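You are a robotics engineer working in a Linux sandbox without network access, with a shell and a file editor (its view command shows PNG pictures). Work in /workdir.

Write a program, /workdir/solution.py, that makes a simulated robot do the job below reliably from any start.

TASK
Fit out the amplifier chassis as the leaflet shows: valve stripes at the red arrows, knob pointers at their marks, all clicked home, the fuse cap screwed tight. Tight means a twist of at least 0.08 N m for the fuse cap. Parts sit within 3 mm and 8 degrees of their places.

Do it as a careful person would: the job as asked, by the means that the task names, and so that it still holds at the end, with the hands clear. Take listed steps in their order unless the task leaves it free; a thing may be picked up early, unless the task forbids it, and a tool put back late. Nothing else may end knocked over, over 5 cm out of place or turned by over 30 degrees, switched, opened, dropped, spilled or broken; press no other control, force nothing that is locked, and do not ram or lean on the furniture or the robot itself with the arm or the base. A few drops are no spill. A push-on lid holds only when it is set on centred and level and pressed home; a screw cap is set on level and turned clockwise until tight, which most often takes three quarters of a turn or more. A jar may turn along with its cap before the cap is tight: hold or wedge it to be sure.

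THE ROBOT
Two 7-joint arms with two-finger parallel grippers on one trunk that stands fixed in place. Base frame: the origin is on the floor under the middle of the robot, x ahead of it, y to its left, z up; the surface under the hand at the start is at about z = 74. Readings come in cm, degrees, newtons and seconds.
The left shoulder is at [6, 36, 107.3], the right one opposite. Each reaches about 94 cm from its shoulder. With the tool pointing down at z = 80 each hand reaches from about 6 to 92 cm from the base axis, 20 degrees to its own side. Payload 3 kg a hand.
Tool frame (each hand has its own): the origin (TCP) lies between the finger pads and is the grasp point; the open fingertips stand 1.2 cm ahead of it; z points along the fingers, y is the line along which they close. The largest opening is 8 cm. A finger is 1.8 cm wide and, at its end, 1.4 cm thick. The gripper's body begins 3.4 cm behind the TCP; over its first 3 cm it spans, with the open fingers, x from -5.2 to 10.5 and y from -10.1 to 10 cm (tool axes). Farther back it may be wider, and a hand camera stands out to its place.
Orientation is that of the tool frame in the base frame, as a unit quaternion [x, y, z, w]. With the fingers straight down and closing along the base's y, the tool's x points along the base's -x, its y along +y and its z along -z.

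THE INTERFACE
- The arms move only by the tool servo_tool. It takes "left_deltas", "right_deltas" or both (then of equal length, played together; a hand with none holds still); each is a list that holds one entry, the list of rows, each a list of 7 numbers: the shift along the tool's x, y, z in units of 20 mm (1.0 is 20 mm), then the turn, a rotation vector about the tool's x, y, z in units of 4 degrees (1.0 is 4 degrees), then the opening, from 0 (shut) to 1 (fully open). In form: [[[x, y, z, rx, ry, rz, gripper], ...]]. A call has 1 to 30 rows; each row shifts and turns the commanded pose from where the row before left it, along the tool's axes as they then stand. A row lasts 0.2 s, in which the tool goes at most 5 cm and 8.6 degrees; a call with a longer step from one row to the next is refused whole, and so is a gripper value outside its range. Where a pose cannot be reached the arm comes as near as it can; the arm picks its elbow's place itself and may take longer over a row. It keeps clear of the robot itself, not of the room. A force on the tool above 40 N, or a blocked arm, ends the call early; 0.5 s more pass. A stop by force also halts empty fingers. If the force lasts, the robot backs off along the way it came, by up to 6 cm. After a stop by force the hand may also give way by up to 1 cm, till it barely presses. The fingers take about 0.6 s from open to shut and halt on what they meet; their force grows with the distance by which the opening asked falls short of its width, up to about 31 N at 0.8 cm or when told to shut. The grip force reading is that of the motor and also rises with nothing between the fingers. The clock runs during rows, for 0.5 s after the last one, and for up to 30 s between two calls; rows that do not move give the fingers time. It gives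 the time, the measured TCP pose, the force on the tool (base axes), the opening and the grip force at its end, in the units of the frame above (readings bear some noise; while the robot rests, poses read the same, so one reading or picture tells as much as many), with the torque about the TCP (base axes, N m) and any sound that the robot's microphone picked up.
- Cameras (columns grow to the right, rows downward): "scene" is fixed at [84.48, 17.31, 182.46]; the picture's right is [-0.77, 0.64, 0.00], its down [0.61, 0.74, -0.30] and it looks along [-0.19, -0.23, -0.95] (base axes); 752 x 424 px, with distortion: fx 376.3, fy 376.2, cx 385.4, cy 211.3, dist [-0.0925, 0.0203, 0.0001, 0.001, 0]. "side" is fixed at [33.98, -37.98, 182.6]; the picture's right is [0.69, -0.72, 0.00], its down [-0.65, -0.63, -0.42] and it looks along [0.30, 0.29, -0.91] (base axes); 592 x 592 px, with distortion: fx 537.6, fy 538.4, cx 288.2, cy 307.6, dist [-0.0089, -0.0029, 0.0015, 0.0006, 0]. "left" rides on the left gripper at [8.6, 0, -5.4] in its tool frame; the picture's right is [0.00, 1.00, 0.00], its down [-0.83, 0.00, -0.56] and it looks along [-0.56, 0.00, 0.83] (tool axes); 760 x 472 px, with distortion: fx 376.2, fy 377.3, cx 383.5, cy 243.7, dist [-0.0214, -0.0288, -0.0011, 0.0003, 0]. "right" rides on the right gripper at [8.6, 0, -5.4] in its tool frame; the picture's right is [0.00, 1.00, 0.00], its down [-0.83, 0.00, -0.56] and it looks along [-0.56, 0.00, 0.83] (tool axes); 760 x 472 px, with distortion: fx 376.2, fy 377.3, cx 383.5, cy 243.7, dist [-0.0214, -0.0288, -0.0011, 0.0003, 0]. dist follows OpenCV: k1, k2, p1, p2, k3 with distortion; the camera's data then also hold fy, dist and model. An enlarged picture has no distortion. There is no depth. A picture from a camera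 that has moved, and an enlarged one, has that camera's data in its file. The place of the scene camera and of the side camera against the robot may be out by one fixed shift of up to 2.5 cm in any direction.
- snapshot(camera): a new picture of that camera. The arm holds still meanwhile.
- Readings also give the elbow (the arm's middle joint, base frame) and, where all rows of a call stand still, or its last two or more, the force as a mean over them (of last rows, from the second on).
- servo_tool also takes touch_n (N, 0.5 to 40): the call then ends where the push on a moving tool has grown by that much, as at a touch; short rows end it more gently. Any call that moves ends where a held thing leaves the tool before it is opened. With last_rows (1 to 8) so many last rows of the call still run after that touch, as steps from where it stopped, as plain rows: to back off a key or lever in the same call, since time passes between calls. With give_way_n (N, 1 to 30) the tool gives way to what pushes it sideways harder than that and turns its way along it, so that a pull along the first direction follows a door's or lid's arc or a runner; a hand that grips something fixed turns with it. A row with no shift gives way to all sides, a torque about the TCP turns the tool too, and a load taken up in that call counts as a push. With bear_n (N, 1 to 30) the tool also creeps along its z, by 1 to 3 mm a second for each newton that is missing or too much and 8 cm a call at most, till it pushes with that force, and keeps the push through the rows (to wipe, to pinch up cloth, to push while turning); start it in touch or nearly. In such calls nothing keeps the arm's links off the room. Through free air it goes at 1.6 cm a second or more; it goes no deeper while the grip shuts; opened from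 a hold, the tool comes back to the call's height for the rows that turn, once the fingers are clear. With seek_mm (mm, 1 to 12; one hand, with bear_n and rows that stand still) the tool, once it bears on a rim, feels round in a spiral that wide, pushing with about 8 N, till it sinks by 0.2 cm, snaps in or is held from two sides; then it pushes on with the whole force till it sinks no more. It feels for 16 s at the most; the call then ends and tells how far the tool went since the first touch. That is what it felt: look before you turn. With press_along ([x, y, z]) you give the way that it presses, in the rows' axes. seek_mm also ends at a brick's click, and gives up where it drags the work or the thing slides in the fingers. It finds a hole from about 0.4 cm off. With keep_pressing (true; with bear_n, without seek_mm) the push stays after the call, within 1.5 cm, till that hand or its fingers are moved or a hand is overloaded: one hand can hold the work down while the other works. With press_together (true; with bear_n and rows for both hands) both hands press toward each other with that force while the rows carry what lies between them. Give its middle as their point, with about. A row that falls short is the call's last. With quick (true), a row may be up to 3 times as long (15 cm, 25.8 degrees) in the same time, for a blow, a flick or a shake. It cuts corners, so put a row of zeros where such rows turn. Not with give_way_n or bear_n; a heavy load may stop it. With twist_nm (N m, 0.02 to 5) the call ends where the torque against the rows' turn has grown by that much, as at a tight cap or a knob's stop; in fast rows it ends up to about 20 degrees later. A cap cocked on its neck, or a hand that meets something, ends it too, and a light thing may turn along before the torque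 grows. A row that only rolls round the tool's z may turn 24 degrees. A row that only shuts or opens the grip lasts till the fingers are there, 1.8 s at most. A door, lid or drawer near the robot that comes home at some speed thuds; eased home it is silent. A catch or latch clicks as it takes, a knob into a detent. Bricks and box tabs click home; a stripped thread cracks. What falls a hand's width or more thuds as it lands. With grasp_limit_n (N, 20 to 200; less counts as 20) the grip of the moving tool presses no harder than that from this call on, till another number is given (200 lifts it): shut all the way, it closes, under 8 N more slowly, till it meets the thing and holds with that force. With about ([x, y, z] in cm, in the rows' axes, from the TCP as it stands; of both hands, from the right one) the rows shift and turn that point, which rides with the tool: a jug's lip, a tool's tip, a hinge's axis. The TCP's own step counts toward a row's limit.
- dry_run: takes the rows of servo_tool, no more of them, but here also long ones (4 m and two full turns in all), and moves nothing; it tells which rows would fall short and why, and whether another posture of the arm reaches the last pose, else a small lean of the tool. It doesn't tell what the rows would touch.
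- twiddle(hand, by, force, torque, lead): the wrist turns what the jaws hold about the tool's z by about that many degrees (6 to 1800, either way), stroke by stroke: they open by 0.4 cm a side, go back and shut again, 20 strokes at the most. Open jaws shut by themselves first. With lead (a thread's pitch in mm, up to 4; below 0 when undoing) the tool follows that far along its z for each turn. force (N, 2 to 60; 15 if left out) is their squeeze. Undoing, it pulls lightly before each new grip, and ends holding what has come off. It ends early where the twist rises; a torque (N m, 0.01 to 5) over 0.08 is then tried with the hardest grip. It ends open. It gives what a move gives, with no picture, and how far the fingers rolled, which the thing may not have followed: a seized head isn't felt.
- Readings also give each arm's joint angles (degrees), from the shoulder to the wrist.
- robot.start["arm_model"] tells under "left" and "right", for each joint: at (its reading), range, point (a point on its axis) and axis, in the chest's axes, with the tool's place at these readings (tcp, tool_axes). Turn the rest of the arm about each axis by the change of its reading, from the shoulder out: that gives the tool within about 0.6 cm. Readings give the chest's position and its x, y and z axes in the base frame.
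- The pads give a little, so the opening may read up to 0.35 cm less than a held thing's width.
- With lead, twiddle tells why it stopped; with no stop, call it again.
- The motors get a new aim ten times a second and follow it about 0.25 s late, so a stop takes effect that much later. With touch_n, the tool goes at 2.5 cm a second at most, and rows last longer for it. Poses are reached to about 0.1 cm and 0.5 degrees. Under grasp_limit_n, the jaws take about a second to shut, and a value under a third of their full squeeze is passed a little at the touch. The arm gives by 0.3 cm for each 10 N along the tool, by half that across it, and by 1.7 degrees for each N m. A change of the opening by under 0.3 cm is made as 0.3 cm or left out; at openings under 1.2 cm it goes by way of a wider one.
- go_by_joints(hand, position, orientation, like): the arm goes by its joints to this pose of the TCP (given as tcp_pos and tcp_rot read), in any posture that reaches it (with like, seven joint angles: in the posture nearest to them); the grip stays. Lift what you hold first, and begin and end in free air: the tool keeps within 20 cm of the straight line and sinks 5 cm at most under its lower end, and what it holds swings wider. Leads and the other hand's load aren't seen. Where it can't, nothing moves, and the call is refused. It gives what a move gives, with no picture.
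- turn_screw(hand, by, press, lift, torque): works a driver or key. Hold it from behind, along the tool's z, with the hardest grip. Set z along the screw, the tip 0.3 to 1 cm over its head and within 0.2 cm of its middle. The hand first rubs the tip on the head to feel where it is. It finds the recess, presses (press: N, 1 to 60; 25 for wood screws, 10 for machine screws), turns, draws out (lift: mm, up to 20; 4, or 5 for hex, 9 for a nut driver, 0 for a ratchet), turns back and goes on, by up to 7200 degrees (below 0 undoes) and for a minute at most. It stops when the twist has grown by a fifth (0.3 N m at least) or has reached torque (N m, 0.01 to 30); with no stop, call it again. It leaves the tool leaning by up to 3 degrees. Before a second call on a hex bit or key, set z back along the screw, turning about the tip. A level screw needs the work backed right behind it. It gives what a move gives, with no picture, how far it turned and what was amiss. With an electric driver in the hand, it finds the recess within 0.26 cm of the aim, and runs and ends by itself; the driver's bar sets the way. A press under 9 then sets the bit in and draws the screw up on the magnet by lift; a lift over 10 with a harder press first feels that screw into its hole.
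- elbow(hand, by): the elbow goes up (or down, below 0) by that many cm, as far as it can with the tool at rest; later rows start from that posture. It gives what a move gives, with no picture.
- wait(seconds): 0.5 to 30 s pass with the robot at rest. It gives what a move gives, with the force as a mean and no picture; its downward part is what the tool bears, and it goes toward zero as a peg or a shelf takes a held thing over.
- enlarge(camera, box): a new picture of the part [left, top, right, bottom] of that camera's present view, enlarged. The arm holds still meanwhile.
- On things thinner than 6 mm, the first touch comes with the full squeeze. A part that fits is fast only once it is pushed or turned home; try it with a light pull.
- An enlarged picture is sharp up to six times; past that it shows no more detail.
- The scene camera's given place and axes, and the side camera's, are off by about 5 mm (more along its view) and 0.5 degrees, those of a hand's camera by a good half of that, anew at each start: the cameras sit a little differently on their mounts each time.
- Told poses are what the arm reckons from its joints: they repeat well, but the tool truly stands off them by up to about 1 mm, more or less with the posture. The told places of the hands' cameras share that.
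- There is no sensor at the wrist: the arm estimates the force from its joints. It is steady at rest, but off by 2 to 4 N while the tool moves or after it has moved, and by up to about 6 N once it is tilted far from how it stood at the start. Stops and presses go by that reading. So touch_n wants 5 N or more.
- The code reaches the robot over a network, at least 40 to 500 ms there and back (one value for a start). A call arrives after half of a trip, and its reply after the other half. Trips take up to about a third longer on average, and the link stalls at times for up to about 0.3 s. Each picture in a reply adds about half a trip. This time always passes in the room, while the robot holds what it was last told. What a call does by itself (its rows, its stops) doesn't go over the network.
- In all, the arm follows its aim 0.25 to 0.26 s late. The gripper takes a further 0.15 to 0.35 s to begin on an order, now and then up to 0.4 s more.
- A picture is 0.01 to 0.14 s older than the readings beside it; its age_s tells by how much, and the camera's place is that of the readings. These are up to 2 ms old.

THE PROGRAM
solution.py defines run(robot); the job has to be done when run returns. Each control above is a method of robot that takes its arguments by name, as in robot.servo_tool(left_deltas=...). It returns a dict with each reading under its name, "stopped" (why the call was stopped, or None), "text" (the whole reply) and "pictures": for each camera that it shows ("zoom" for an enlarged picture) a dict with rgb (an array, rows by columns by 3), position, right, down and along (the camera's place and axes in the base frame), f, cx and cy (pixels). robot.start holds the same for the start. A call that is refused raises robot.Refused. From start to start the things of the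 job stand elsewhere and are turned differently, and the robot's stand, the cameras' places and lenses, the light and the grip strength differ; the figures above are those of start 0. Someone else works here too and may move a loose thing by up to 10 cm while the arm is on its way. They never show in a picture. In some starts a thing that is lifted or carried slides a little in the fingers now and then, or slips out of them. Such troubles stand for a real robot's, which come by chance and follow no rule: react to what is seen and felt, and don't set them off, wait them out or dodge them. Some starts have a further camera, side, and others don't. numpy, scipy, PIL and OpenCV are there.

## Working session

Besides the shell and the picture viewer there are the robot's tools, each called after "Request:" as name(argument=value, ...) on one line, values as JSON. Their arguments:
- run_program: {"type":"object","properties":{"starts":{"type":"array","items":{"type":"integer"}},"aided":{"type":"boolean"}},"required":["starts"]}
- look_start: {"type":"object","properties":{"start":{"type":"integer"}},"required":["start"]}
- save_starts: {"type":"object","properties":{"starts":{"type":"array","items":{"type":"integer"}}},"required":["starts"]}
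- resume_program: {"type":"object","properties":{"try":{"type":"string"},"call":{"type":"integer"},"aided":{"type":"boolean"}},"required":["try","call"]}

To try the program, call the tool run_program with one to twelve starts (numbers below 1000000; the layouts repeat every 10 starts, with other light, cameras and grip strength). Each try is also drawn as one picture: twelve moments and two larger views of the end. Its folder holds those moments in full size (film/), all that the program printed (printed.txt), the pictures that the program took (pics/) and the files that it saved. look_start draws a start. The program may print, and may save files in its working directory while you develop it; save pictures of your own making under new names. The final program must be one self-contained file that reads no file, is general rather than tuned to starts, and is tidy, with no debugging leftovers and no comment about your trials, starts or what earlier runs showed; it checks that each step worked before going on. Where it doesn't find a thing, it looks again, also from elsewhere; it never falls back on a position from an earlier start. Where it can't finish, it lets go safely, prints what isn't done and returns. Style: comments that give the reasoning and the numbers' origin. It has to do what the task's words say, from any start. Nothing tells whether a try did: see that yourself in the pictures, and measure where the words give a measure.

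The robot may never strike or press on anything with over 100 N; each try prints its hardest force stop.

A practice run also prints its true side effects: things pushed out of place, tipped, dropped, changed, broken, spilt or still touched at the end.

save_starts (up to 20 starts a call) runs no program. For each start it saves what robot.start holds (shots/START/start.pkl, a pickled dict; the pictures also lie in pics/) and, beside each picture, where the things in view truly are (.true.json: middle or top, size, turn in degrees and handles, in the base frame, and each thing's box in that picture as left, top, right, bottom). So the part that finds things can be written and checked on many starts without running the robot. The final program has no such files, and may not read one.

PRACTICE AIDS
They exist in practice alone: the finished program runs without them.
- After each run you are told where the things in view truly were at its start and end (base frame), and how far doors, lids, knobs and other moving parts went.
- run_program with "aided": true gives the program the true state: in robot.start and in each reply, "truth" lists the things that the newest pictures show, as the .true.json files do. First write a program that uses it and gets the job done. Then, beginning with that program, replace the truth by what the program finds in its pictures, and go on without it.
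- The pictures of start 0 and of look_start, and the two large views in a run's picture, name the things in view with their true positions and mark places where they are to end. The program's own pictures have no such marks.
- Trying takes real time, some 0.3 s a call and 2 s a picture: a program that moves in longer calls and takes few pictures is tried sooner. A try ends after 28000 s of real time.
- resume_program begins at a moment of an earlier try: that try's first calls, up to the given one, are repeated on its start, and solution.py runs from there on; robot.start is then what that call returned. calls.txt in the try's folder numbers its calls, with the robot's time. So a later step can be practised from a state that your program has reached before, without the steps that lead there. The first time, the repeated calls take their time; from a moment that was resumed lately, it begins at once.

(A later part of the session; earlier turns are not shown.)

```bash
cd /workdir && cat src/60_plan.py
```

```text
# ---------------------------------------------------------------------------------------------
# Planning.  The hand comes to each part and leaves it straight up and down, so a height map of
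# the bench tells which poses are free.
# ---------------------------------------------------------------------------------------------

SPINS = np.arange(0.0, 360.0, 10.0)
MARGINS = (0.12, 0.5, 0.9, 1.4, 2.0)                # room kept around things, from tight to ample
CRAMP = np.array([np.inf, 6.0, 2.5, 1.0, 0.0])      # the cost of having none, the least, ... of that room
DETOUR = 8.0                                        # the cost of putting a part down on the way
AWKWARD = 10.0                                      # the cost from which it may pay to roll a part before taking it
EASY = np.array([52.0, 0.0, 74.0])                  # a point that both hands reach in nearly any pose
ASTRIDE = 0.65                                      # the fingers are this many of its radii higher while they roll it


@dataclass
class Grasps:
    """All the ways to take a kind of part."""
    poses: np.ndarray        # of the tool in the part's frame, by spin about its axis and by grasp
    widths: np.ndarray
    openings: np.ndarray     # of the fingers as they come and go
    costs: np.ndarray
    risks: np.ndarray        # costs for each cm that the part is carried


@lru_cache(maxsize=None)
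def grasps_of(kind):
    """The fingers close across the part, pitched from its top (0) to its foot (180), or on its ends."""
    found = []
    pitches = np.r_[np.arange(0.0, 61.0, 7.5), np.arange(75.0, 166.0, 15.0)]
    line_of_touch = np.arange(kind.body[-1][0], kind.length - 0.5 * bool(kind.shape.dome), 0.05)
    for pitch, station in itertools.product(np.r_[pitches, -pitches[1:], 180.0], kind.stations):
        if abs(pitch) > 90.0 and kind.topsy:
            station = kind.length - station
        axes, radius = turn([0.0, pitch, 0.0]) @ DOWN, kind.body[-1][2]
        cos, sin = np.abs(heading(pitch)[:2])
        # The bite is how far the axis passes ahead of the TCP.  For a lying part it follows from
        # how far the pad's leading corner (0.95 aside, 1.2 ahead) may dig past the axis.
        digs = np.array([radius - 0.2, 0.3] + [0.08, -0.1] * bool(cos < 0.01) if sin > 0.4 else [])
        for bite in np.unique(np.r_[0.0, 0.5, 1.2 - (digs - 0.95 * cos) / max(sin, 0.4)].clip(0.0).round(2)):
            tcp = station * UP - bite * axes[:, 2]
            x, _, z = ((np.outer(line_of_touch, UP) - tcp) @ axes).T
            touch = 0.05 * np.sum((np.abs(x) < 0.95) & (z > -0.7) & (z < (1.35 if cos < 0.01 else 1.25)))
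            dig = (1.2 - bite) * sin + 0.95 * cos
            if touch >= min(0.7, 1.2 * radius):
                cost = 2.5 * max(1.9 - touch, 0.0) + 12.0 * max(0.6 - dig, 0.0) + 0.4 * bite
                # At the limit of reach it takes finer steps of spin to get at a lying part.
                found += [(frame(yawed(spin)) @ frame(axes, tcp - kind.length / 2 * UP), 2 * radius, cost, 0.04 + max(0.3 - dig, 0.0))
                          for spin in ((0.0, 3.3, 6.7) if dig < 0.1 else (0.0,))]
    if 3.0 < kind.length < 7.0 and kind.radius > 0.5:
        # Taken by its ends it still holds when the pads come somewhat askew or off its middle.
        ways = [(skew, roll, 0.0) for skew in (0.0, 10.0, -10.0, 18.0, -18.0) for roll in (0.0, 6.0, -6.0)]
        ways += [(skew, 0.0, aside) for skew in (0.0, 7.0, -7.0) for aside in (0.45, -0.45)]
        for side, (skew, roll, aside), bite in itertools.product((90.0, -90.0), ways, (0.3, 0.6)):
            axes = turn([0.0, 90.0, 0.0]) @ DOWN @ yawed(side + skew) @ turn([roll, 0.0, 0.0])
            cost = 4.0 + bite + 0.03 * skew ** 2 + 0.2 * abs(roll) + 4.0 * abs(aside)
            found.append((frame(axes, axes @ [aside, 0.0, -bite]), kind.length, cost, 0.04))
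    poses, widths, costs, risks = (np.array(column * 2) for column in zip(*found))
    snug = np.arange(len(poses)) >= len(found)  # each grasp with 1 cm to spare on each side, and with 0.4
    return Grasps(frame(yawed(SPINS))[:, None] @ poses, widths, np.minimum(widths + np.where(snug, 0.8, 2.0), 8.0), costs + 1.5 * snug, risks)


class Room:
    """The free space over the bench, with one part left out: the one that is to be moved."""

    def __init__(self, bench, *without):
        self.bench, self.heights = bench, np.maximum(bench.fixed, bench.supports(fittings=True))
        for part in bench.parts:
            if part not in without:
                raise_over(self.heights, part.kind, part.pose)
        things = (self.heights > bench.ground + 0.05).astype(np.float32)
        discs = [cv2.getStructuringElement(cv2.MORPH_ELLIPSE, (2 * round(margin / CELL) + 1,) * 2) for margin in MARGINS]
        self.grown = np.dstack([cv2.dilate(self.heights + 0.4 * (margin - 0.2) * things, disc) + 0.04 for margin, disc in zip(MARGINS, discs)])
        # If nothing else will do, a fingertip may come down until it touches a holder.
        self.grown[..., 0] -= 0.25 * np.any([np.abs(self.grown[..., 0] - pose[2, 3]) < 0.1 for _, pose in bench.holders], axis=0)

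    def admits(self, kind, pose):
        hull = kind.hull(pose)
        return np.all(self.heights[cells_of(hull)] < hull[:, 2] + 0.2)

    def cramp(self, points, rank, itself):
        """How many of the margins each set of points keeps; the body's rank is one above the fingers'."""
        cells, z = cells_of(points), points[..., 2]
        room = np.min(z[..., None] - self.grown[..., rank:rank + 4][cells], axis=-2)
        return np.sum(room > rank * np.array([0.1, 0.4, 0.7, 1.0]), axis=-1) * np.all(itself[cells] < z - 0.4 * rank, axis=-1)

    def costs(self, arms, tools, openings, kind=None, pose=None):
        """For each arm the cost of each pose of the tool, around a part of some kind at some pose."""
        itself = np.zeros(MAP_SIZE, np.float32)
        if kind:
            raise_over(itself, kind, pose)
        shape, openings = tools.shape[:-2], np.broadcast_to(openings, tools.shape[:-2]).ravel()
        tools = tools.reshape(-1, 4, 4).astype(np.float32)
        lean, roll = angle_between(axis_of(tools), -UP), np.abs(angle_between(tools[:, :3, 1], UP) - 90.0)
        live = np.flatnonzero((lean < 61.0) & (roll < 31.0))
        kept = self.cramp(carry(tools[live], fingers(openings[live]).astype(np.float32)), 0, itself)
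        live, kept = live[kept > 0], kept[kept > 0]
        kept = np.minimum(kept, self.cramp(carry(tools[live], BODY.astype(np.float32)), 1, itself))
        live, kept = live[kept > 0], kept[kept > 0]
        costs = np.full((len(arms), len(tools)), np.inf)
        for row, arm in zip(costs, arms) if len(live) else ():
            strain, wrist = arm.posture(tools[live])
            strain = np.maximum(strain, arm.posture(shifted(tools[live], 7.0 * UP))[0])
            row[live] = CRAMP[np.minimum(kept, self.cramp(wrist, 1, itself))] + 3.0 * strain + (lean[live] / 30.0) ** 2 + (roll[live] / 10.0) ** 2
        return costs.reshape((len(arms),) + shape)

    def table(self, arms, kind, pose):
        """The costs by arm, spin and grasp for taking a part at a pose, or for leaving it there."""
        grasps = grasps_of(kind)
        tools = pose @ grasps.poses
        costs = self.costs(arms, tools, grasps.openings, kind, pose) + grasps.costs / 2
        for failure in self.bench.failures:  # what went wrong once is likely to do so again
            unlike = norm(place_of(tools) - place_of(failure)) + angle_between(axis_of(tools), axis_of(failure)) / 10.0
            costs += DETOUR * np.exp(-unlike ** 2) * dot(tools[..., :3, 1], failure[:3, 1]) ** 8
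        return costs

    def shortfall(self, arm, tools, load=True):
        """By how much each pose of the tool lies too low for a passage with what the hand holds."""
        points = np.r_[fingers(arm.opening), fingers(max(arm.aperture, arm.opening)), BODY]
        if arm.load and load:
            points = np.r_[points, arm.load.kind.hull(arm.hold)]
        points = np.concatenate([carry(tools, points), arm.posture(tools)[1]], axis=-2)
        return (self.grown[..., -1][cells_of(points)] + 1.0 - points[..., 2]).max(-1)

    def hidden(self, points, eyes):
        """For each eye the share of these points that something hides from it."""
        rays = points[:, None] + unit(eyes[:, None] - points)[:, :, None] * np.arange(1.0, 14.0)[:, None]
        return np.mean(np.any(rays[..., 2] < self.heights[cells_of(rays)], axis=-1), axis=-1)

    def route(self, arm, goal):
        """Straight up, across as low as is safe (a part that slips then falls least), and straight down."""
        direct = arm.between(arm.tool, goal, 1.0)
        needed = direct[:, 2, 3] + self.shortfall(arm, direct).clip(0.0)
        needed = ndimage.maximum_filter1d(needed, 7)  # the arm lags and so cuts corners
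        ridge = np.minimum(np.maximum.accumulate(needed), np.maximum.accumulate(needed[::-1])[::-1])
        ridge = np.max(ridge[:, None] - 0.7 * np.abs(np.subtract.outer(*[np.arange(len(ridge))] * 2)), axis=0)
        across = shifted(direct, np.outer(ridge - direct[:, 2, 3], UP))
        across = across[np.unique(np.r_[0:len(across):2, len(across) - 1])]
        return np.concatenate([arm.between(direct[0], across[0], 2.0), across, arm.between(across[-1], goal, 2.0)])

    def open_spots(self, places, shunned=None):
        """Open spots on the bare, level table or mat: near these places, and where both arms reach well.

        They lie out of a hand's way from a shunned place.
        """
        bench, anchors = self.bench, [*places, *(EASY + [0.0, y, 0.0] for y in (0.0, 20.0, -20.0))]
        free = CELL * cv2.distanceTransform(((self.heights <= bench.ground) & bench.bare).astype(np.uint8), cv2.DIST_L2, 3)
        level = cv2.morphologyEx(bench.ground, cv2.MORPH_GRADIENT, np.ones((25, 25))) == 0
        cells = np.argwhere(level & (free > 4.0))
        spots = np.c_[CORNER + CELL * cells, bench.ground[tuple(cells.T)]]
        merit, chosen = np.minimum(free[tuple(cells.T)], 11.0), []
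        if shunned is not None:
            merit = merit - 40.0 * (norm(spots - shunned) < 16.0)
        for anchor in anchors if len(spots) else ():
            chosen.append(spots[np.argmax(merit - 0.35 * norm((spots - anchor)[:, :2]))])
            merit = merit - 20.0 * (norm(spots - chosen[-1]) < 5.0)
        return chosen

    def rest_for(self, arm):
        """The best pose in which an arm can leave what it holds, as it holds it; None if there is none."""
        kind, pose = arm.load.kind, arm.tool @ arm.hold
        along, goals = axis_of(pose), []
        ways = [(unit(along * [1, 1, 0] + 1e-6), kind.radius), (UP, kind.length / 2)] + [(-UP, kind.length / 2)] * kind.topsy
        for spot, (axis, height) in itertools.product(self.open_spots([place_of(pose)] * 2), ways):
            goals.append(frame(turn(swing(along, axis)) @ pose[:3, :3], spot + height * UP))
        choices = []
        for goal in goals:
            spun = frame(yawed(SPINS) @ goal[:3, :3], place_of(goal))
            costs = self.costs([arm], spun @ np.linalg.inv(arm.hold), min(arm.opening + 2.0, 8.0))[0]
            choices.append((costs.min() + 0.1 * norm(place_of(goal) - place_of(pose)), spun[costs.argmin()]))
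        cost, goal = min(choices, key=lambda choice: choice[0], default=(np.inf, None))
        return goal if np.isfinite(cost) else None


@dataclass
class Move:
    """An arm takes a part with the tool at one pose and lets go of it with the tool at another."""
    cost: float
    arm: Arm
    pose: np.ndarray         # of the part as it is taken
    roll: np.ndarray         # the way that the open fingers have to roll it before that
    start: np.ndarray
    end: np.ndarray
    width: float             # 0 where the shut fingers only push the part along
    opening: float
    seat: Seat = None        # None where the part is only put down


class Planner:
    """Finds the next move that brings a part nearer to its seat."""

    def __init__(self, bench, arms, part, seat, *ignored):
        self.arms, self.part, self.kind, self.seat = arms, part, part.kind, seat
        self.room, self.grasps = Room(bench, part, *ignored), grasps_of(part.kind)
        self.pose, self.roll, self.shunned = part.pose, np.zeros(3), None
        if part.tilt > 45.0:  # spin its frame so that some grasps come from straight above
            self.pose = part.pose @ frame(yawed(bearing(part.pose[2, :3])))
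        self.keyed = bool(self.kind.mark) and part.marked and part.tilt <= 45.0
        self.taking = self.room.table(arms, self.kind, self.pose)
        if part.tilt > 45.0 and self.taking.min() > AWKWARD:
            rolls = np.outer(np.outer([1, -1], np.arange(0.6, 2.8, 0.3)), unit(np.cross(axis_of(part.pose), UP)))
            self.taking, self.roll = min([(self.taking, self.roll), *((self.rolled(roll), roll) for roll in rolls)], key=lambda way: way[0].min())
            self.pose = shifted(self.pose, self.roll)

    def rolled(self, roll):
        """The costs of taking a lying part where the open fingers, astride its upper half, can roll it."""
        pose = shifted(self.pose, roll)
        if not self.room.admits(self.kind, pose):
            return self.taking + np.inf
        astride = shifted(self.pose @ self.grasps.poses, ASTRIDE * self.kind.radius * UP)
        costs = np.maximum(self.room.table(self.arms, self.kind, pose), self.room.costs(self.arms, astride, self.grasps.openings))
        return np.where(self.grasps.widths != self.kind.length, costs + 3.0 + norm(roll), np.inf)

    def effort(self):
        """A rough cost, for choosing among parts of one kind."""
        return self.taking.min() + DETOUR * (self.part.tilt > 6.0)

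    @cached_property
    def seating(self):
        pose = self.seat.pose(self.room.bench.chassis)
        costs = self.room.table(self.arms, self.kind, pose)
        eyes = place_of(pose @ self.grasps.poses @ self.arms[0].lens) + 2.5 * UP  # the camera should see the part on its way in
        costs += 5.0 * self.room.hidden(carry(pose, [self.kind.length / 2 * UP]), eyes.reshape(-1, 3)).reshape(costs.shape[1:])
        lean = angle_between(axis_of(self.grasps.poses[0]), -UP)
        if self.kind is FUSE_CAP:  # it is screwed on about the tool's own axis, to and fro by 50 degrees
            return ndimage.maximum_filter1d(np.where(lean < 1.0, costs, np.inf), 11, axis=1, mode="wrap")
        return costs + (lean / 12.0) ** 2

    @cached_property
    def spots(self):
        return self.room.open_spots([self.part.place, place_of(self.seat.pose(self.room.bench.chassis))], self.shunned)

    @cached_property
    def stands(self):
        """The part upright on each open spot, with the costs there."""
        poses = [frame(place=spot + self.kind.length / 2 * UP) for spot in self.spots if self.kind.stands]
        return [(pose, self.room.table(self.arms, self.kind, pose)) for pose in poses]

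    def move(self, pose, leaving, later, seat=None):
        """The best move to a pose.  later: the cost of the rest, for each spin that the part may get there."""
        spins = range(len(SPINS)) if np.ndim(later) else [0]
        going = self.taking + self.grasps.risks * norm(place_of(pose) - self.part.place)
        totals = np.array([going + np.roll(leaving, -k, axis=1) + np.ravel(later)[k] for k in spins], np.float32)
        k, arm, spin, grasp = np.unravel_index(totals.argmin(), totals.shape)
        start, end = self.pose @ self.grasps.poses[spin, grasp], pose @ self.grasps.poses[(spin + k) % len(SPINS), grasp]
        return Move(totals.min(), self.arms[arm], shifted(self.part.pose, self.roll),
                    self.roll, start, end, self.grasps.widths[grasp], self.grasps.openings[grasp], seat)

    def home(self):
        """Straight to the seat.  A part that lies or leans is not known well enough for that."""
        if self.part.tilt > 6.0 and self.kind.stands or self.kind.mark and not self.keyed:
            return []
        return [self.move(self.seat.pose(self.room.bench.chassis), self.seating, 0.0 if self.keyed else np.zeros(len(SPINS)), self.seat)]

    def upright(self):
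        """To stand on an open spot from which either arm can take it to the seat."""
        moves = []
        for pose, costs in self.stands:
            later = np.array([np.min(np.roll(costs, -k, axis=1) + self.seating) for k in range(len(SPINS))])
            later = later if self.keyed else np.full(len(SPINS), later.min())
            moves.append(self.move(pose, costs, DETOUR + later + 0.04 * norm(place_of(pose) - place_of(self.seat.pose(self.room.bench.chassis)))))
        return moves

    def lying(self):
        """To lie on an open spot, turned so that it can be stood up from there."""
        onward = np.min([costs.min(1) for _, costs in self.stands] or [self.seating.min(1)], axis=0)
        moves = []
        for spot, along in itertools.product(self.spots[::2], heading(np.arange(0.0, 360.0, 60.0))):
            pose = frame(np.transpose([UP, np.cross(along, UP), along]), spot + self.kind.radius * UP)
            costs = self.room.table(self.arms, self.kind, pose)
            moves.append(self.move(pose, costs, np.full(len(SPINS), 2 * DETOUR + 5.0 + np.min(costs.min(1) + onward))))
        return moves

    def shove(self):
        """For a lying part that no grasp reaches: a push from behind one end, to where one does.  None if there is none."""
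        moves, axis = [], axis_of(self.pose)
        ahead, lean, aside = grid([1, -1], np.arange(-30.0, 31.0, 7.5), np.linspace(-0.8, 0.8, 9)).T
        for end, skew, way in grid([1, -1], np.arange(-24.0, 25.0, 8.0), [3.0, 6.0]) if abs(axis[2]) < 0.2 else ():
            along = heading(bearing(-end * axis) + skew)
            pose = shifted(self.pose, way * along)
            if not self.room.admits(self.kind, pose):
                continue
            # The fingertips' leading edge comes down 0.7 cm behind the part, to 0.35 cm under its axis.
            edge = self.part.place + end * self.kind.length / 2 * axis - 0.7 * along - 0.35 * UP + np.outer(aside, np.cross(UP, along))
            axes = yawed(bearing(np.outer(-ahead, along))) @ turn(np.outer(lean, [0, 1, 0])) @ DOWN
            tools = frame(axes, edge) @ frame(place=np.outer(ahead, [-0.95, 0.0, 0.0]) - 1.2 * UP)
            path = shifted(tools, np.linspace(0.0, way + 0.7, 5)[:, None, None] * along)
            costs = np.maximum(self.room.costs(self.arms, path, 0.0).max(1), self.room.costs(self.arms, tools, 0.0, self.kind, self.pose))
            arm, k = np.unravel_index((costs + 0.01 * np.abs(aside)).argmin(), costs.shape)
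            if np.isfinite(costs.min()) and np.isfinite(later := self.room.table(self.arms, self.kind, pose).min()):
                moves.append(Move(costs.min() + later, self.arms[arm], pose, np.zeros(3), tools[k], path[-1, k], 0.0, 0.0))
        return min(moves, key=lambda move: move.cost, default=None)

    def away_from(self, place):
        self.shunned = place
        return self.best(self.upright, self.lying)

    def best(self, *stages):
        """The cheapest move, or None.  Detours are only worked out where they may pay."""
        moves = []
        for rank, stage in enumerate(stages or (self.home, self.upright, self.lying)):
            if np.isfinite(self.taking.min()) and all(move.cost > rank * DETOUR + self.taking.min() + 4.0 for move in moves):
                moves += [move for move in stage() if np.isfinite(move.cost)]
        return min(moves, key=lambda move: move.cost, default=None)
```

```bash
cd /workdir && cat src/70_scout.py src/80_job.py
```

```text
# ---------------------------------------------------------------------------------------------
# Getting about and looking.  One arm works at a time; the other waits at its home.
# ---------------------------------------------------------------------------------------------

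TABLE = np.array([68.0, 0.0, 74.0])      # a point on the table, in the middle of what both arms reach


def seen_from(arm, target, azimuth, slant):
    """A liking for lines of sight with that slant, that far to the side of the one from the shoulder."""
    wish = np.cos(np.radians(slant)) * UP - np.sin(np.radians(slant)) * heading(bearing(target - arm.shoulder) + azimuth)
    return lambda rays: -angle_between(rays, wish) / 6.0


def unlike(views, part):
    """A liking for lines of sight that add most to the views taken of a part, and show its ends if it lies.

    A picture tells only in which plane through the eye the part's axis lies, so these planes should cross.
    """
    axis, taken = axis_of(part.pose), [place_of(view.camera) - part.place for view in views]
    ends = 4.0 * (part.kind.topsy and part.tilt > 45.0)

    def liking(rays):
        news = [angle_between(rays, ray).clip(0.0, 65.0) / 28.0 + 3.0 * norm(np.cross(unit(np.cross(axis, rays)), unit(np.cross(axis, ray))))
                for ray in taken]
        return np.min(news or [0.0], axis=0) - np.abs(angle_between(rays, UP) - 36.0) / 20.0 + ends * np.abs(rays @ axis).clip(0.0, 0.55)
    return liking


class Scout:
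    def __init__(self, robot):
        self.arms = [Arm(robot, "left"), Arm(robot, "right")]
        # Until the chassis is found, this stands for things of any height that may be on the table.
        self.bench = Bench(frame(place=TABLE + (MAT_HEIGHT + CHASSIS_HEIGHT) * UP))
        self.bench.fixed += 13.0

    def travel(self, arm, goal):
        room = Room(self.bench, arm.load)
        for mover, pose in [(other, other.home) for other in self.arms if other is not arm] + [(arm, goal)]:
            for attempt in range(4):  # a row that falls short is a call's last
                if mover.is_at(pose):
                    break
                if mover.wound or attempt == 2:
                    mover.unwind()
                if why := mover.follow(room.route(mover, pose)):
                    raise Mishap(f"the {mover.side} arm was stopped on its way: {why}", place_of(mover.tool))
        if not arm.is_at(goal):
            raise Mishap(f"the {arm.side} arm doesn't reach {place_of(goal).round()}")

    def look(self, arms, target, width, distance, liking, part=None):
        """A picture of a point, or of the part there, from the best place that a hand can get to."""
        room = Room(self.bench, part)
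        azimuth, slant, farther = grid(np.arange(0, 360, 15), np.arange(8, 58, 7), [0, 5, 10]).T
        choices = []
        for arm in arms:
            tools = arm.viewpoints(target, azimuth, slant, distance + farther)
            eyes = place_of(tools @ arm.lens)
            way = norm(place_of(tools) - place_of(arm.tool)) / 40.0 + angle_between(tools[:, :3, 0], arm.tool[:3, 0]) / 180.0
            costs = 2.0 * arm.posture(tools)[0] + 0.15 * farther + way - liking(unit(eyes - target))
            if part:
                costs += 6.0 * room.hidden(part.kind.hull(part.pose)[::5], eyes)
            costs[room.shortfall(arm, tools) > -1.0] = np.inf
            choices.append((costs.min(), arm, tools[costs.argmin()]))
        cost, arm, tool = min(choices, key=lambda choice: choice[0])
        if np.isinf(cost):
            return []
        self.travel(arm, tool)
        return [arm.picture(target, width)]

    def arm_for(self, point):
        return min(self.arms, key=lambda arm: norm(point - arm.shoulder))

    def locate(self, uncalibrated=()):
        """Find the chassis in a wide picture; then fit it in close ones, and with it the cameras of these arms."""
        for azimuth, arm in itertools.product((0.0, 40.0, -40.0), self.arms):
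            target = TABLE + [0.0, 8.0 * arm.sign, 5.0]
            chassis = find_chassis(self.look([arm], target, 200.0, 42.0, seen_from(arm, target, azimuth, 25.0)), TABLE)
            if chassis is None:
                continue
            self.bench.move_chassis(chassis)
            views = []
            for arm in sorted(self.arms, key=lambda other: other is not arm):
                target = place_of(chassis) + [0.0, 4.0 * arm.sign, 0.0]
                # Only views from different distances tell an error along the camera's axis from one of height.
                for side, slant, distance in ((65, 36, 21), (0, 8, 42), (0, 45, 32), (-65, 36, 21)):
                    views += self.look([arm], target, 30.0, distance, seen_from(arm, target, side, slant))
            for view in views:
                self.bench.mask(view)
            chassis = calibrate(views, chassis, uncalibrated)
            if all(sight_chassis(view, chassis) is not None for view in views):
                return self.bench.move_chassis(chassis)
        raise Mishap("the chassis is nowhere to be seen")

    def survey(self, slant=22.0):
        """Picture the table around the chassis, patch by patch and from two sides, and map it."""
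        middle, views, wide = place_of(self.bench.chassis), [], []
        for arm in sorted(self.arms, key=lambda arm: arm.is_at(arm.home)):
            patches = [(-21, 9), (-21, 27), (-21, 44), (-4, 44), (-4, 27), (13, 27), (13, 44)]
            targets = [middle + [x, y * arm.sign, -3.8] for x, y in patches]
            for side, order in ((45.0, targets), (-45.0, targets[::-1])):
                for target in order:
                    views += self.look([arm], target, 36.0, 38.0, seen_from(arm, target, side, slant))
            target = middle + [0.0, 12.0 * arm.sign, 0.0]
            wide += self.look([arm], target, 200.0, 42.0, seen_from(arm, target, 0.0, slant + 3.0))
        self.bench.find_furniture(views + wide)
        self.bench.find_anew(views, middle + [-4.0, 0.0, 0.0], (27.0, 55.0))

    def search_near(self, point):
        """Look around a point for the parts that are missing, also on the chassis."""
        target, arm, views = np.r_[point[:2], self.bench.supports()[cells_of(point)] + 1.0], self.arm_for(point), []
        for side, slant in ((60, 29), (0, 8), (0, 36), (-60, 29)):
            views += self.look([arm], target, 42.0, 36.0, seen_from(arm, target, side, slant))
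        self.bench.find_anew(views, target, (14.7, 14.7))

    def study(self, part, views=()):
        """Look at a part closely, from more sides until its pose and its right end are sure and its mark is read."""
        kind, views = part.kind, list(views)
        part.marked, sure = part.marked and part.fast, False  # a part that is fast keeps its spin, even if its mark is hidden
        for count in range(2, 6):
            for _ in range(count - len(views)):
                views += self.look(self.arms, part.place, kind.length + 8.0, 20.0, unlike(views, part), part)
            for view in views:
                self.bench.mask(view, part)
            flips = (0.0, 180.0) if kind.topsy and not part.seat else (0.0,)
            poses = np.array([polish(views, kind, part.pose @ frame(turn([flip, 0.0, 0.0]))) for flip in flips])
            scores = agreement(views, kind.shape, poses)
            sure = scores.max() > SURE and (part.seat or self.bench.possible(kind, poses)[scores.argmax()])
            if sure:
                self.bench.put(part, self.bench.settle(views, kind, poses[scores.argmax()]))
                if len(flips) > 1 and np.ptp(scores) < 0.06 or count == 2 and scores.max() < SURE + 0.25:
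                    continue
                if not kind.mark or part.tilt > 45.0:
                    break
                if (pose := read_mark(views, kind, part.pose)) is not None:
                    part.pose, part.marked = pose, True
                    break
            elif count > 2:
                break
        if not sure:
            raise Lost(part, "isn't where it was")


# ---------------------------------------------------------------------------------------------
# The job
# ---------------------------------------------------------------------------------------------

MOVES = 15               # tries for one seat; a lying part takes three moves when all goes well
TOUCH = 7.0              # a push that counts as a touch; the force reading drifts by up to 4 N
PRESS = 33.0             # push fits take up to 30 N, and the arm backs off at 40
# Where a part is tried around its aim if it meets a rim: an even spiral out to 0.34 cm.  The
# seats take their parts from about 0.1 cm off, and the aim may be out by twice that.
PROBES = 0.06 * np.sqrt(np.arange(32.0))[:, None] * heading(137.5 * np.arange(32.0))


def squared(hold, endwise):
    """A part's pose in the tool's frame once the pads have centred it and, by its sides, turned it flat to them."""
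    along = axis_of(hold) * [1, endwise, 1]
    return frame(turn(swing(axis_of(hold), along)) @ hold[:3, :3], place_of(hold) * [1, 0, 1])


class Job(Scout):

    # ---- taking and leaving

    def approach(self, part, move):
        """Come down around a part, after a last look at it from just above, and shut the fingers."""
        arm, kind = move.arm, part.kind
        rise = kind.hull(part.pose)[:, 2].max() + 1.5 - carry(move.start, fingers(move.opening))[:, 2].min()
        hover = shifted(move.start, max(rise, 3.5) * UP - move.roll)
        arm.aperture = move.opening
        self.travel(arm, hover)
        view = arm.picture(part.place, kind.length + 6.0)
        self.bench.mask(view, part)
        pose, score = best_fit([view], kind.shape, part.pose[None], doubt((0.15, 0.15, 0.03), 0.5), (0.3, 0.2, 0.12))
        if score < SURE or norm(place_of(pose) - part.place) > 0.25:
            pose = part.pose
            self.study(part)
            if norm(place_of(pose) - part.place) > 0.2 or angle_between(axis_of(pose), axis_of(part.pose)) > 5.0:
                raise Mishap(f"the {kind.name} has moved")
            self.travel(arm, hover)
        pose = shifted(pose, move.roll)
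        start = shifted(move.start, place_of(pose) - place_of(move.pose))
        arm.glide(shifted(start, 3.0 * UP - move.roll))
        if move.roll.any():
            astride = shifted(start, ASTRIDE * kind.radius * UP)
            arm.glide(shifted(astride, -move.roll), 0.3, touch_n=TOUCH)
            arm.glide(astride, 0.1, touch_n=TOUCH)
        arm.glide(start, 0.3, touch_n=TOUCH)
        if arm.tool[2, 3] > start[2, 3] + 0.5:  # a finger that lands on the part itself stops higher up than that
            raise Lost(part, "or something next to it is in the fingers' way")
        arm.grip(0.0)
        endwise = move.width == kind.length
        if abs(arm.opening - move.width) > 0.5 + 0.2 * endwise or arm.opening < kind.radius:  # the pads give by up to 0.35 cm
            arm.grip(move.opening)
            raise Lost(part, "isn't between the fingers as it should be")
        arm.load, arm.touched, arm.hold = part, part, squared(np.linalg.inv(arm.tool) @ pose, endwise)

    def lift(self, arm, opening):
        part = arm.load
        if arm.glide(shifted(arm.tool, 1.6 * UP), 0.4, touch_n=20.0):
            self.let_go(arm, opening)
            raise Lost(part, "didn't come up freely")
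        part.seat, part.fast = None, False

    def aim(self, arm, goal, lift):
        """Hold the part that high over its goal, and take a picture that tells how it sits in the fingers."""
        kind = arm.load.kind
        self.travel(arm, shifted(goal @ np.linalg.inv(arm.hold), lift * UP))
        view = arm.picture(place_of(arm.tool @ arm.hold) - 0.25 * kind.length * UP, kind.length + 12.0)
        arm.hold = np.linalg.inv(arm.tool) @ fit_held(view, kind, arm.tool @ arm.hold)
        return view

    def let_go(self, arm, opening):
        """Open the fingers and rise until they are clear of the part."""
        part, arm.load = arm.load, None
        self.bench.put(part, arm.tool @ arm.hold)
        arm.grip(opening)
        rise = part.kind.hull(part.pose)[:, 2].max() + 1.5 - carry(arm.tool, fingers(opening))[:, 2].min()
        arm.glide(shifted(arm.tool, max(rise, 3.5) * UP), 1.0)

    def put_down(self, arm, goal, opening):
        self.aim(arm, goal, 1.8)
        # Short rows keep the touch light, although the stop takes effect 0.25 s late.
        arm.glide(shifted(goal @ np.linalg.inv(arm.hold), -0.9 * UP), 0.085, touch_n=5.0)
        self.let_go(arm, opening)

    def put_aside(self, arm):
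        """Put down what the hand holds, in any way in which it will rest."""
        if (goal := Room(self.bench, arm.load).rest_for(arm)) is None:
            raise Mishap(f"there is no room to put down the {arm.load.kind.name}")
        self.put_down(arm, goal, min(arm.opening + 2.0, 8.0))

    def shove(self, part, move):
        arm = move.arm
        arm.aperture = 0.0
        self.travel(arm, shifted(move.start, 4.0 * UP))
        if arm.glide(move.start, 0.3, touch_n=TOUCH) or arm.glide(move.end, 0.3, touch_n=2 * TOUCH):
            arm.glide(shifted(arm.tool, 4.0 * UP), 1.0)
            raise Lost(part, "can't be pushed along")
        arm.glide(shifted(arm.tool, 0.8 * unit(place_of(move.start) - place_of(move.end)) + 0.3 * UP), 0.5)
        arm.glide(shifted(arm.tool, 4.0 * UP), 1.0)
        part.pose = move.pose

    # ---- fitting

    def sight(self, arm, seat, spin):
        """The tool's pose for a part at home.  With part and chassis in one picture, the errors of arm and camera drop out."""
        view = self.aim(arm, seat.pose(self.bench.chassis, spin=spin), seat.mouth - seat.depth + 1.3)
        self.bench.mask(view, arm.load)
        view.hide(arm.load.kind.hull(arm.tool @ arm.hold))
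        if (chassis := sight_chassis(view, self.bench.chassis)) is None:
            raise Moved("the chassis isn't where it was")
        creep = (place_of(chassis) - place_of(self.bench.chassis)) * [1, 1, 0]  # the pushes shift it a little
        self.bench.move_chassis(shifted(self.bench.chassis, 0.6 * creep))
        return seat.pose(chassis, spin=spin) @ np.linalg.inv(arm.hold)

    def press(self, arm, tool, seat):
        """Lower the part lightly and, unless it has met a rim, push it home."""
        arm.push(shifted(tool, -0.6 * UP), TOUCH)
        height = arm.tool[2, 3] - tool[2, 3]
        if not seat.clicks:
            arm.load.fast = height <= seat.entered
        elif height <= seat.entered:
            # A push bends the arm up by 0.05 cm for each N, and outwards by a quarter of that.
            inward = unit((arm.shoulder - place_of(tool)) * [1, 1, 0])
            arm.push(shifted(arm.tool, (1.7 + height) * (inward / 4.0 - UP)), PRESS)

    def insert(self, arm, goal, seat):
        """Try the part at its aim and then around it.  It is lifted in between, as sliding on a rim would tilt it."""
        mouth, spin = seat.mouth - seat.depth, bearing((np.linalg.inv(self.bench.chassis) @ goal)[:3, 0])
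        for number, probe in enumerate(PROBES):
            if number % 8 == 0:  # it may have slid in the fingers meanwhile
                tool = self.sight(arm, seat, spin)
            arm.glide(shifted(tool, probe + (mouth + 0.45) * UP), 0.5)
            self.press(arm, shifted(tool, probe), seat)
            if arm.load.fast:
                return
            arm.glide(frame(arm.tool[:3, :3], [*arm.tool[:2, 3], tool[2, 3] + mouth + 0.7]), 0.5)
        raise Mishap(f"the {seat.kind.name} didn't go into its seat")

    def screw_on(self, arm):
        """Turn the cap until the twist has twice in a row reached nearly twice what is asked for."""
        part, start, stops = arm.load, arm.tool, 0
        arm.load = None
        for _ in range(30):  # the thread takes about two turns, or 16 strokes
            arm.reply = arm.robot.twiddle(hand=arm.side, by=45.0, force=15.0, torque=0.15, lead=1.5)
            stops = stops + 1 if "twist" in (arm.reply["stopped"] or "") else 0
            arm.aperture = arm.opening
            start[2, 3] = arm.tool[2, 3]
            arm.glide(start)
            if stops == 2:
                break
        arm.load = part
        return stops == 2

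    def install(self, arm, goal, move):
        part, seat = arm.load, move.seat
        if part.seat:  # it may only have to be turned, set upright or pressed
            tool = goal @ np.linalg.inv(arm.hold)
            arm.glide(frame(tool[:3, :3], [*tool[:2, 3], arm.tool[2, 3]]), 0.5)
            self.press(arm, tool, seat)
            if not part.fast:
                self.lift(arm, move.opening)
        if not part.fast:
            self.insert(arm, goal, seat)
        if seat.kind is FUSE_CAP:
            part.fast = self.screw_on(arm)
        self.let_go(arm, move.opening)
        if not (part.fast and seat.kind is FUSE_CAP):  # black on black, it is better felt than seen
            self.verify(part, seat, [arm.picture(part.place, part.kind.length + 6.0)])

    def verify(self, part, seat, views=()):
        """Look at a part that has been fitted.  Rework is a risk, so a fault has to show twice.

        In between the chassis is sighted anew: a part that clings to an opening finger drags it along.
        """
        placing, fast = np.linalg.inv(self.bench.chassis) @ part.pose, part.fast
        with contextlib.suppress(Lost):
            self.study(part, views)
        if not self.is_home(part):
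            part.pose, part.seat, part.fast = self.bench.chassis @ placing, seat, fast
            self.locate()
            self.study(part)

    def is_home(self, part):
        """Whether a part is fast, and well within the 8 degrees that are asked for.  Its seat leaves it 0.1 cm of play."""
        if not part.fast:
            return False
        error = np.linalg.inv(part.seat.pose(self.bench.chassis)) @ part.pose
        return (norm(error[:2, 3]) < 0.5 and abs(error[2, 3]) < 0.4 and part.tilt < part.seat.lean
                and (not part.kind.mark or part.marked and abs(bearing(error[:3, 0])) < 5.0))

    def is_done(self, seat):
        return any(part.seat is seat and self.is_home(part) for part in self.bench.parts)

    def choose(self, seat):
        """The part for a seat and its next move, or else a move that gets a neighbour out of its way."""
        parts = ([part for part in self.bench.parts if part.seat is seat]
                 or [part for part in self.bench.parts if part.kind is seat.kind and not part.seat])
        if not parts:
            raise Missing(f"no {seat.kind.name} is to be seen")
        part = min(parts, key=lambda part: Planner(self.bench, self.arms, part, seat).effort())
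        if not part.seat:
            self.study(part)
        planner = Planner(self.bench, self.arms, part, seat)
        move, eased = planner.best(), {}
        for other in self.bench.parts if move is None or planner.effort() > AWKWARD else ():
            if other is not part and not other.seat and (gap := norm(other.place - part.place)) < 15.0:
                eased[other] = min(Planner(self.bench, self.arms, part, seat, other).effort(), 99.0) + 0.1 * gap
        for other in sorted(eased, key=eased.get):
            if move is None or eased[other] + DETOUR < planner.effort():
                self.study(other)
                if away := Planner(self.bench, self.arms, other, next(s for s in SEATS if s.kind is other.kind)).away_from(part.place):
                    return other, away
        if not (move := move or planner.shove()):
            raise Stuck(f"the {part.kind.name} can't be taken")
        return part, move

    def advance(self, seat):
        """Make one move that brings a part nearer to this seat."""
        part, move = self.choose(seat)
        if not move.width:
            return self.shove(part, move)
        goal = move.end @ np.linalg.inv(move.start) @ move.pose
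        self.bench.failures.append(move.start)  # it counts as one until the part has been taken
        self.approach(part, move)
        if not (move.seat and part.seat is move.seat):
            self.lift(move.arm, move.opening)
        self.bench.failures.pop()
        if move.seat:
            self.install(move.arm, goal, move)
        else:
            self.put_down(move.arm, goal, move.opening)

    def recover(self, mishap):
        """Get the hands free, and find again whatever has gone astray."""
        for arm in self.arms:
            if arm.load:
                self.put_aside(arm)
        if isinstance(mishap, Moved):
            self.locate()
        if isinstance(mishap, (Missing, Moved)):
            self.survey()
        elif mishap.place is not None:
            self.search_near(mishap.place)

    def attempt(self, step, *arguments):
        """Take a step, and if it goes wrong put things in order again, as far as that can be done.  Gives the mishaps."""
        mishaps = []
        for _ in range(4):
            try:
                step(*arguments)
                break
            except Mishap as mishap:
                print(f"Trouble: {mishap}.")
                mishaps.append(mishap)
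                step, arguments = self.recover, [mishap]
        return mishaps

    def fit(self, seat):
        covered = [other for other in SEATS[:SEATS.index(seat)] if other.spot == seat.spot]
        for _ in range(MOVES):
            if self.is_done(seat) or not all(map(self.is_done, covered)) or any(arm.load for arm in self.arms):
                break
            if any(isinstance(mishap, Stuck) for mishap in self.attempt(self.advance, seat)):
                break

    def inspect(self):
        """Look again at each part that shows: fitting its neighbours may have disturbed it."""
        for part in sorted(self.bench.parts, key=lambda part: -part.place[1]):
            if part.fast and part.kind not in (SMALL_VALVE, FUSE, FUSE_CAP):
                self.attempt(self.verify, part, part.seat)

    def finish(self):
        """Bring both hands clear of the work, and tell what isn't done."""
        for arm in self.arms:
            if arm.load:
                self.attempt(self.put_aside, arm)
            self.attempt(self.travel, arm, arm.home)
        for number, seat in enumerate(SEATS, 1):
            if not self.is_done(seat):
                print(f"Not done: step {number}, the {seat.kind.name}.")


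def run(robot):
    job = Job(robot)
    try:
        job.locate(job.arms)
        job.survey()
        for _ in range(3):
            for seat in SEATS:
                job.fit(seat)
            job.inspect()
            if all(map(job.is_done, SEATS)):
                break
    except Mishap as mishap:
        print(f"Trouble: {mishap}.")
    job.finish()
```

```bash
cd /workdir && cat dev/devtail.py dev/log.sh dev/sub.py; cat /tmp/w.py; ls runs/030_start13 runs/030_start19
```

```text
# ================= DEV =================
import time, pickle, traceback, os
np.set_printoptions(precision=2, suppress=True, linewidth=220)
class Spy:
    def __init__(s, robot): s.r = robot; s.start = robot.start; s.Refused = robot.Refused; s.n = 0; s.clock = 0; s.truth = robot.start.get('truth')
    def __getattr__(s, name):
        f = getattr(s.r, name)
        def call(**kw):
            r = f(**kw); s.n += 1; s.clock = r.get('clock', s.clock); s.truth = r.get('truth') or s.truth
            if name not in ('enlarge', 'snapshot'):
                side = kw.get('hand') or ('left' if 'left_deltas' in kw else 'right')
                extra = [l[:200] for l in r['text'].split('\n') if l and not l.startswith(('left_', 'right_', 'chest', 'clock', 'left joints', 'right joints'))]
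                how = {k: v for k, v in kw.items() if 'deltas' not in k and k != 'press_along'}
                if extra or how or VERBOSE: print(f'    #{s.n} t={s.clock:.0f} {side[0]} {how or ""} p={r[side + "_tcp_pos"]} F={r[side + "_ft_force"]} o={r[side + "_opening"]} g={r[side + "_grip_force"]}', *extra, flush=True)
            return r
        return call
VERBOSE = False
SPY = None
def desc(pose): return f'{place_of(pose)} tilt {angle_between(axis_of(pose), UP):.1f}/{bearing(axis_of(pose)):.0f} spin {bearing(pose[:3, 0]):.1f}'
def wrap_method(cls, name, before=None, after=None):
    f = getattr(cls, name) if cls else globals()[name]
    def g(*a, **k):
        if before: before(*a, **k)
        r = f(*a, **k)
        if after: after(r, *a, **k)
        return r
    setattr(cls, name, g) if cls else globals().__setitem__(name, g)
def overlay(v, items, name):
    im = np.ascontiguousarray((255 * (v.rgb[:, :, ::-1] / 255.) ** 0.8).astype(np.uint8)); im[v.clear == 0] = im[v.clear == 0] * 0.6
    for shape, pose, c in items:
        X, T, w = v.outline(shape, pose[None])
        for u in v.project(X[0][w[0] > 0]):
            if abs(u).max() < 3000: cv2.circle(im, (int(u[0] * 16), int(u[1] * 16)), 22, c, -1, cv2.LINE_AA, 4)
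    cv2.imwrite(f'o{SPY.n:04d}_{name}.jpg', im)
def near_truth(place):
    t = min(SPY.truth or [], key=lambda t: norm(place - t['centre']), default=None)
    return f"| truth {t['name']} {t['centre']} tilt {t.get('tilt')} yaw {t.get('yaw')}" if t and norm(place - t['centre']) < 2 else ''
LAST = {}
def _pic(v, arm, *a): LAST['view'] = v; LAST.setdefault('views', []).append(v); del LAST['views'][:-7]
wrap_method(Arm, 'picture', after=_pic)
def keep(v, name, **more):
    pickle.dump(dict(side=v.arm.side, tool=v.tool, mount=v.arm.mount, white=v.arm.white, told=v.told, f=v.f, centre=v.centre, scale=v.scale, opening=v.arm.opening, n=SPY.n, truth=SPY.truth, **more), open(f'k{SPY.n:04d}_{name}.pkl', 'wb'))
def _held(pose, view, kind, guess):
    sc = agreement([view], kind.shape, pose[None])[0]
    d = np.linalg.inv(view.tool) @ pose; g = np.linalg.inv(view.tool) @ guess
    print(f'  held #{SPY.n} score {sc:.2f} shift {place_of(d) - place_of(g)} spin {wrap(bearing((np.linalg.inv(guess) @ pose)[:3, 0])):.1f} at {place_of(pose)}', near_truth(place_of(pose)))
    overlay(view, [(kind.shape, guess, (0, 0, 255)), (kind.shape, pose, (0, 255, 0))], 'held')
    keep(view, 'held', kind=kind.name, guess=guess)
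wrap_method(None, 'fit_held', after=_held)
def _sight(pose, view, ch):
    wire = CHASSIS.wire[view.shows(carry(ch, CHASSIS.wire[:, :3]))]
    print(f'  chassis #{SPY.n} n {len(wire)}', None if pose is None else (place_of(pose) - place_of(ch), round(float(agreement([view], Flat([wire]), pose[None])[0]), 2) if len(wire) else 0))
    if pose is None: overlay(view, [(CHASSIS, ch, (0, 0, 255))], 'chassis')
wrap_method(None, 'sight_chassis', after=_sight)
wrap_method(Scout, 'locate', lambda job, *a: print(f'  locate #{SPY.n} from {desc(job.bench.chassis)}'), lambda r, job, *a: print(f'  located #{SPY.n} {desc(job.bench.chassis)}', near_truth(place_of(job.bench.chassis) + 0.8 * UP)))
def _study0(job, part, views=()): LAST['n'] = SPY.n; LAST['pose'] = part.pose; LAST['k'] = LAST['views'][-1] if LAST.get('views') else None; LAST['given'] = list(views)
def _study(r, job, part, views=()):
    V = LAST['views']; V = LAST['given'] + V[(V.index(LAST['k']) + 1 if LAST['k'] in V else 0):]
    sc, fl = agreement(V, part.kind.shape, np.array([part.pose, part.pose @ frame(turn([180.0, 0, 0]))]))
    print(f'  study #{LAST["n"]}-{SPY.n} {part.kind.name} views {len(V)} score {sc:.2f}{f"/{fl:.2f}" if part.kind.topsy else ""} {desc(part.pose)} marked {part.marked} moved {part.place - place_of(LAST["pose"])}',
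          f'off seat {part.place - place_of(part.seat.pose(job.bench.chassis))}' if part.seat else '', near_truth(part.place))
    if sc < 0.6:
        for i, v in enumerate(V): overlay(v, [(part.kind.shape, part.pose, (0, 255, 0))], f'study{i}')
wrap_method(Scout, 'study', _study0, _study)
def _appr(job, part, m):
    lean = lambda T: angle_between(axis_of(T), -UP)
    print(f'  move #{SPY.n} {m.arm.side} cost {m.cost:.1f} lean {lean(m.start):.0f}/{lean(m.end):.0f} w {m.width:.1f} op {m.opening:.1f} from {place_of(m.start)} to {place_of(m.end)}', 'SEAT' if m.seat else '', f'ROLL {m.roll}' if m.roll.any() else '')
wrap_method(Job, 'approach', _appr, lambda *a: _ref(*a))
wrap_method(Job, 'shove', _appr)
_bf = best_fit
def best_fit(views, shape, guesses, prior, reaches, tolerance=0.12):
    r = _bf(views, shape, guesses, prior, reaches, tolerance)
    if shape is CHASSIS_OUTLINE: print(f'  outline #{SPY.n} score {r[1]:.2f} {desc(r[0])}')
    if reaches == (0.3, 0.2, 0.12) and len(views) == 1:
        print(f'  hover #{SPY.n} score {r[1]:.2f} shift {place_of(r[0]) - place_of(guesses[0])}')
        if r[1] < 0.6: overlay(views[0], [(shape, r[0], (0, 255, 0))], 'hover')
    return r
class Abort(Exception): pass
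def _fitted(r, job, seat):
    LAST['job'] = job
    if not job.is_done(seat):
        LAST['failed'] = LAST.get('failed', 0) + 1; print('SEAT FAILED', SEATS.index(seat))
        if LAST['failed'] > ABORT[0]: raise Abort
def _rec(job, m):
    LAST['job'] = job; LAST['troubles'] = LAST.get('troubles', 0) + 1
    if LAST['troubles'] > ABORT[1] or time.time() - T0 > ABORT[2]: raise Abort
ABORT = [1, 14, 4200]
wrap_method(Job, 'recover', _rec)
def dump_bench(b, name): pickle.dump((b.chassis, [(p.kind.name, p.pose) for p in b.parts], b.ground, b.fixed, b.bare, [(HOLDERS.index(h), p) for h, p in b.holders], b.leaflet), open(name, "wb"))
wrap_method(Job, "recover", lambda job, m: isinstance(m, Stuck) and dump_bench(job.bench, f"world_{SPY.n}.pkl"))
wrap_method(Arm, 'unwind', lambda arm: print(f'  unwind #{SPY.n} {arm.side}', arm.reply[arm.side + '_joint angles']))
def _press(r, job, arm, tool, seat): print(f'  press #{SPY.n} ok {arm.load.fast} above {arm.tool[2, 3] - tool[2, 3]:.2f} off {(place_of(arm.tool) - place_of(tool))[:2]}')
wrap_method(Job, 'press', after=_press)
def _ref(r, job, part, m):
    print(f'  gripped #{SPY.n} o={m.arm.opening} hold {place_of(m.arm.hold)}')
wrap_method(Job, 'fit', lambda job, seat: job.is_done(seat) or print(f'=== {SEATS.index(seat)} {seat.kind.name} #{SPY.n} t={SPY.clock:.0f} real={time.time() - T0:.0f}', flush=True),
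            _fitted)
def _anew(r, b, *a):
    print(f'found {len(b.parts)} #{SPY.n} t={SPY.clock:.0f} real={time.time() - T0:.0f} chassis {desc(b.chassis)} holders {len(b.holders)}')
    for p in b.parts:
        if not p.seat: print('     ', p.kind.name, desc(p.pose), near_truth(p.place))
wrap_method(Bench, 'find_anew', after=_anew)
RESULT = []
_run = run
def run(robot):
    global SPY, T0
    SPY, T0 = Spy(robot), time.time()
    try: (globals().get('experiment') or _run)(SPY)
    except Abort: print('ABORTED')
    except Exception: print(traceback.format_exc())
    job = LAST.get('job')
    print('RESULT', job and ''.join('+' if job.is_done(s) else '-' for s in SEATS), 'troubles', LAST.get('troubles', 0), f't={SPY.clock:.0f} real={time.time() - T0:.0f} calls={SPY.n}')
#!/bin/bash
# log.sh run [from to]  - condensed log
grep -v "^      [a-z]" runs/$1/printed.txt | sed 's/ stops so far: [0-9]*, the hardest at [0-9]* N//' | grep -v "^    #.*g=[0-9.]*$" | sed 's/stopped in row 5 (.* hand): it sank and bears again.*/SANK/; s/the [a-z]* tool went since the first touch/went/; s/stopped in row [0-9]* (.* hand): the force on the tool changed by as much.*/TOUCH/; s/{.seek_mm.: \([0-9.]*\), .bear_n.: \([0-9.]*\)}/seek\1,\2/; s/| truth [a-z ]*/| /; s/; the commanded pose.*//; s/array//; s/hand out of reach, approached as far as the arm can/REACH/; s/  */ /g; s/ marked False//' | cut -c1-${W:-210} | awk -v a=${2:-0} -v b=${3:-99999} '{ if (match($0,/#[0-9]+/)) n=substr($0,RSTART+1,RLENGTH-1)+0; if (n>=a && n<=b) print }'
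def sub(p,*pairs):
    s=open('/workdir/'+p).read()
    for a,b in pairs:
        assert s.count(a)==1,(p,a,s.count(a))
        s=s.replace(a,b)
    open('/workdir/'+p,'w').write(s)
def between(p,a,b,new):
    s=open('/workdir/'+p).read(); assert s.count(a)==1,(a,s.count(a)); i=s.index(a); j=s.index(b,i) if b else len(s)
    open('/workdir/'+p,'w').write(s[:i]+new+s[j:])
import sys
sys.argv=sys.argv[:1]+sys.argv[1:]
src=open('/workdir/dev/plan_t.py').read().split("if __name__")[0]
exec(src)
s=int(sys.argv[1]); B=world(s)
print('chassis',place_of(B.chassis),bearing(B.chassis[:3,0]))
for h,p in B.holders: print('holder',h.width,h.length,place_of(p),bearing(p[:3,0]))
for p in B.parts: print(p.kind.name,p.place,round(p.tilt),round(float(bearing(axis_of(p.pose)))))
R_=Room(B)
im=np.clip((R_.heights-74)*25,0,255).astype(np.uint8)[100:450,150:750][::-1,::-1]
im=cv2.applyColorMap(im,cv2.COLORMAP_TURBO)
cv2.imwrite('/workdir/pics/a.png',cv2.resize(im,None,fx=2,fy=2,interpolation=cv2.INTER_NEAREST))
runs/030_start13:
calls.txt
film
film.png
k0097_held.pkl
k0126_held.pkl
k0156_held.pkl
k0185_held.pkl
k0206_held.pkl
k0228_held.pkl
k0243_held.pkl
k0277_held.pkl
k0314_held.pkl
k0352_held.pkl
k0396_held.pkl
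k0423_held.pkl
k0450_held.pkl
k0467_held.pkl
k0482_held.pkl
k0523_held.pkl
k0557_held.pkl
k0572_held.pkl
k0595_held.pkl
k0611_held.pkl
k0632_held.pkl
k0651_held.pkl
k0714_held.pkl
k0737_held.pkl
k0761_held.pkl
k0789_held.pkl
k0818_held.pkl
k0973_held.pkl
k1014_held.pkl
k1032_held.pkl
o0097_held.jpg
o0126_held.jpg
o0156_held.jpg
o0185_held.jpg
o0206_held.jpg
o0228_held.jpg
o0243_held.jpg
o0277_held.jpg
o0314_held.jpg
o0352_held.jpg
o0396_held.jpg
o0423_held.jpg
o0450_held.jpg
o0467_held.jpg
o0482_held.jpg
o0523_held.jpg
o0557_held.jpg
o0572_held.jpg
o0595_held.jpg
o0611_held.jpg
o0632_held.jpg
o0651_held.jpg
o0714_held.jpg
o0737_held.jpg
o0761_held.jpg
o0789_held.jpg
o0818_held.jpg
o0903_hover.jpg
o0925_hover.jpg
o0973_held.jpg
o1014_held.jpg
o1032_held.jpg
pics
printed.txt
solution.py
world_144.pkl

runs/030_start19:
calls.txt
film
film.png
k0097_held.pkl
k0118_held.pkl
k0146_held.pkl
k0163_held.pkl
k0188_held.pkl
k0210_held.pkl
k0412_held.pkl
k0427_held.pkl
k0445_held.pkl
k0466_held.pkl
k0489_held.pkl
k0529_held.pkl
k0548_held.pkl
k0566_held.pkl
k0588_held.pkl
k0604_held.pkl
k0630_held.pkl
k0646_held.pkl
k0679_held.pkl
k0710_held.pkl
k0765_held.pkl
k0792_held.pkl
k0814_held.pkl
k0838_held.pkl
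k0856_held.pkl
k0877_held.pkl
o0097_held.jpg
o0118_held.jpg
o0146_held.jpg
o0163_held.jpg
o0188_held.jpg
o0210_held.jpg
o0412_held.jpg
o0427_held.jpg
o0445_held.jpg
o0466_held.jpg
o0489_held.jpg
o0529_held.jpg
o0548_held.jpg
o0566_held.jpg
o0588_held.jpg
o0604_held.jpg
o0630_held.jpg
o0646_held.jpg
o0679_held.jpg
o0695_study0.jpg
o0695_study1.jpg
o0695_study2.jpg
o0697_hover.jpg
o0710_held.jpg
o0765_held.jpg
o0786_hover.jpg
o0792_held.jpg
o0814_held.jpg
o0838_held.jpg
o0856_held.jpg
o0877_held.jpg
o0926_study0.jpg
o0926_study1.jpg
o0926_study2.jpg
o0955_study0.jpg
o0955_study1.jpg
o0955_study2.jpg
pics
printed.txt
solution.py
```

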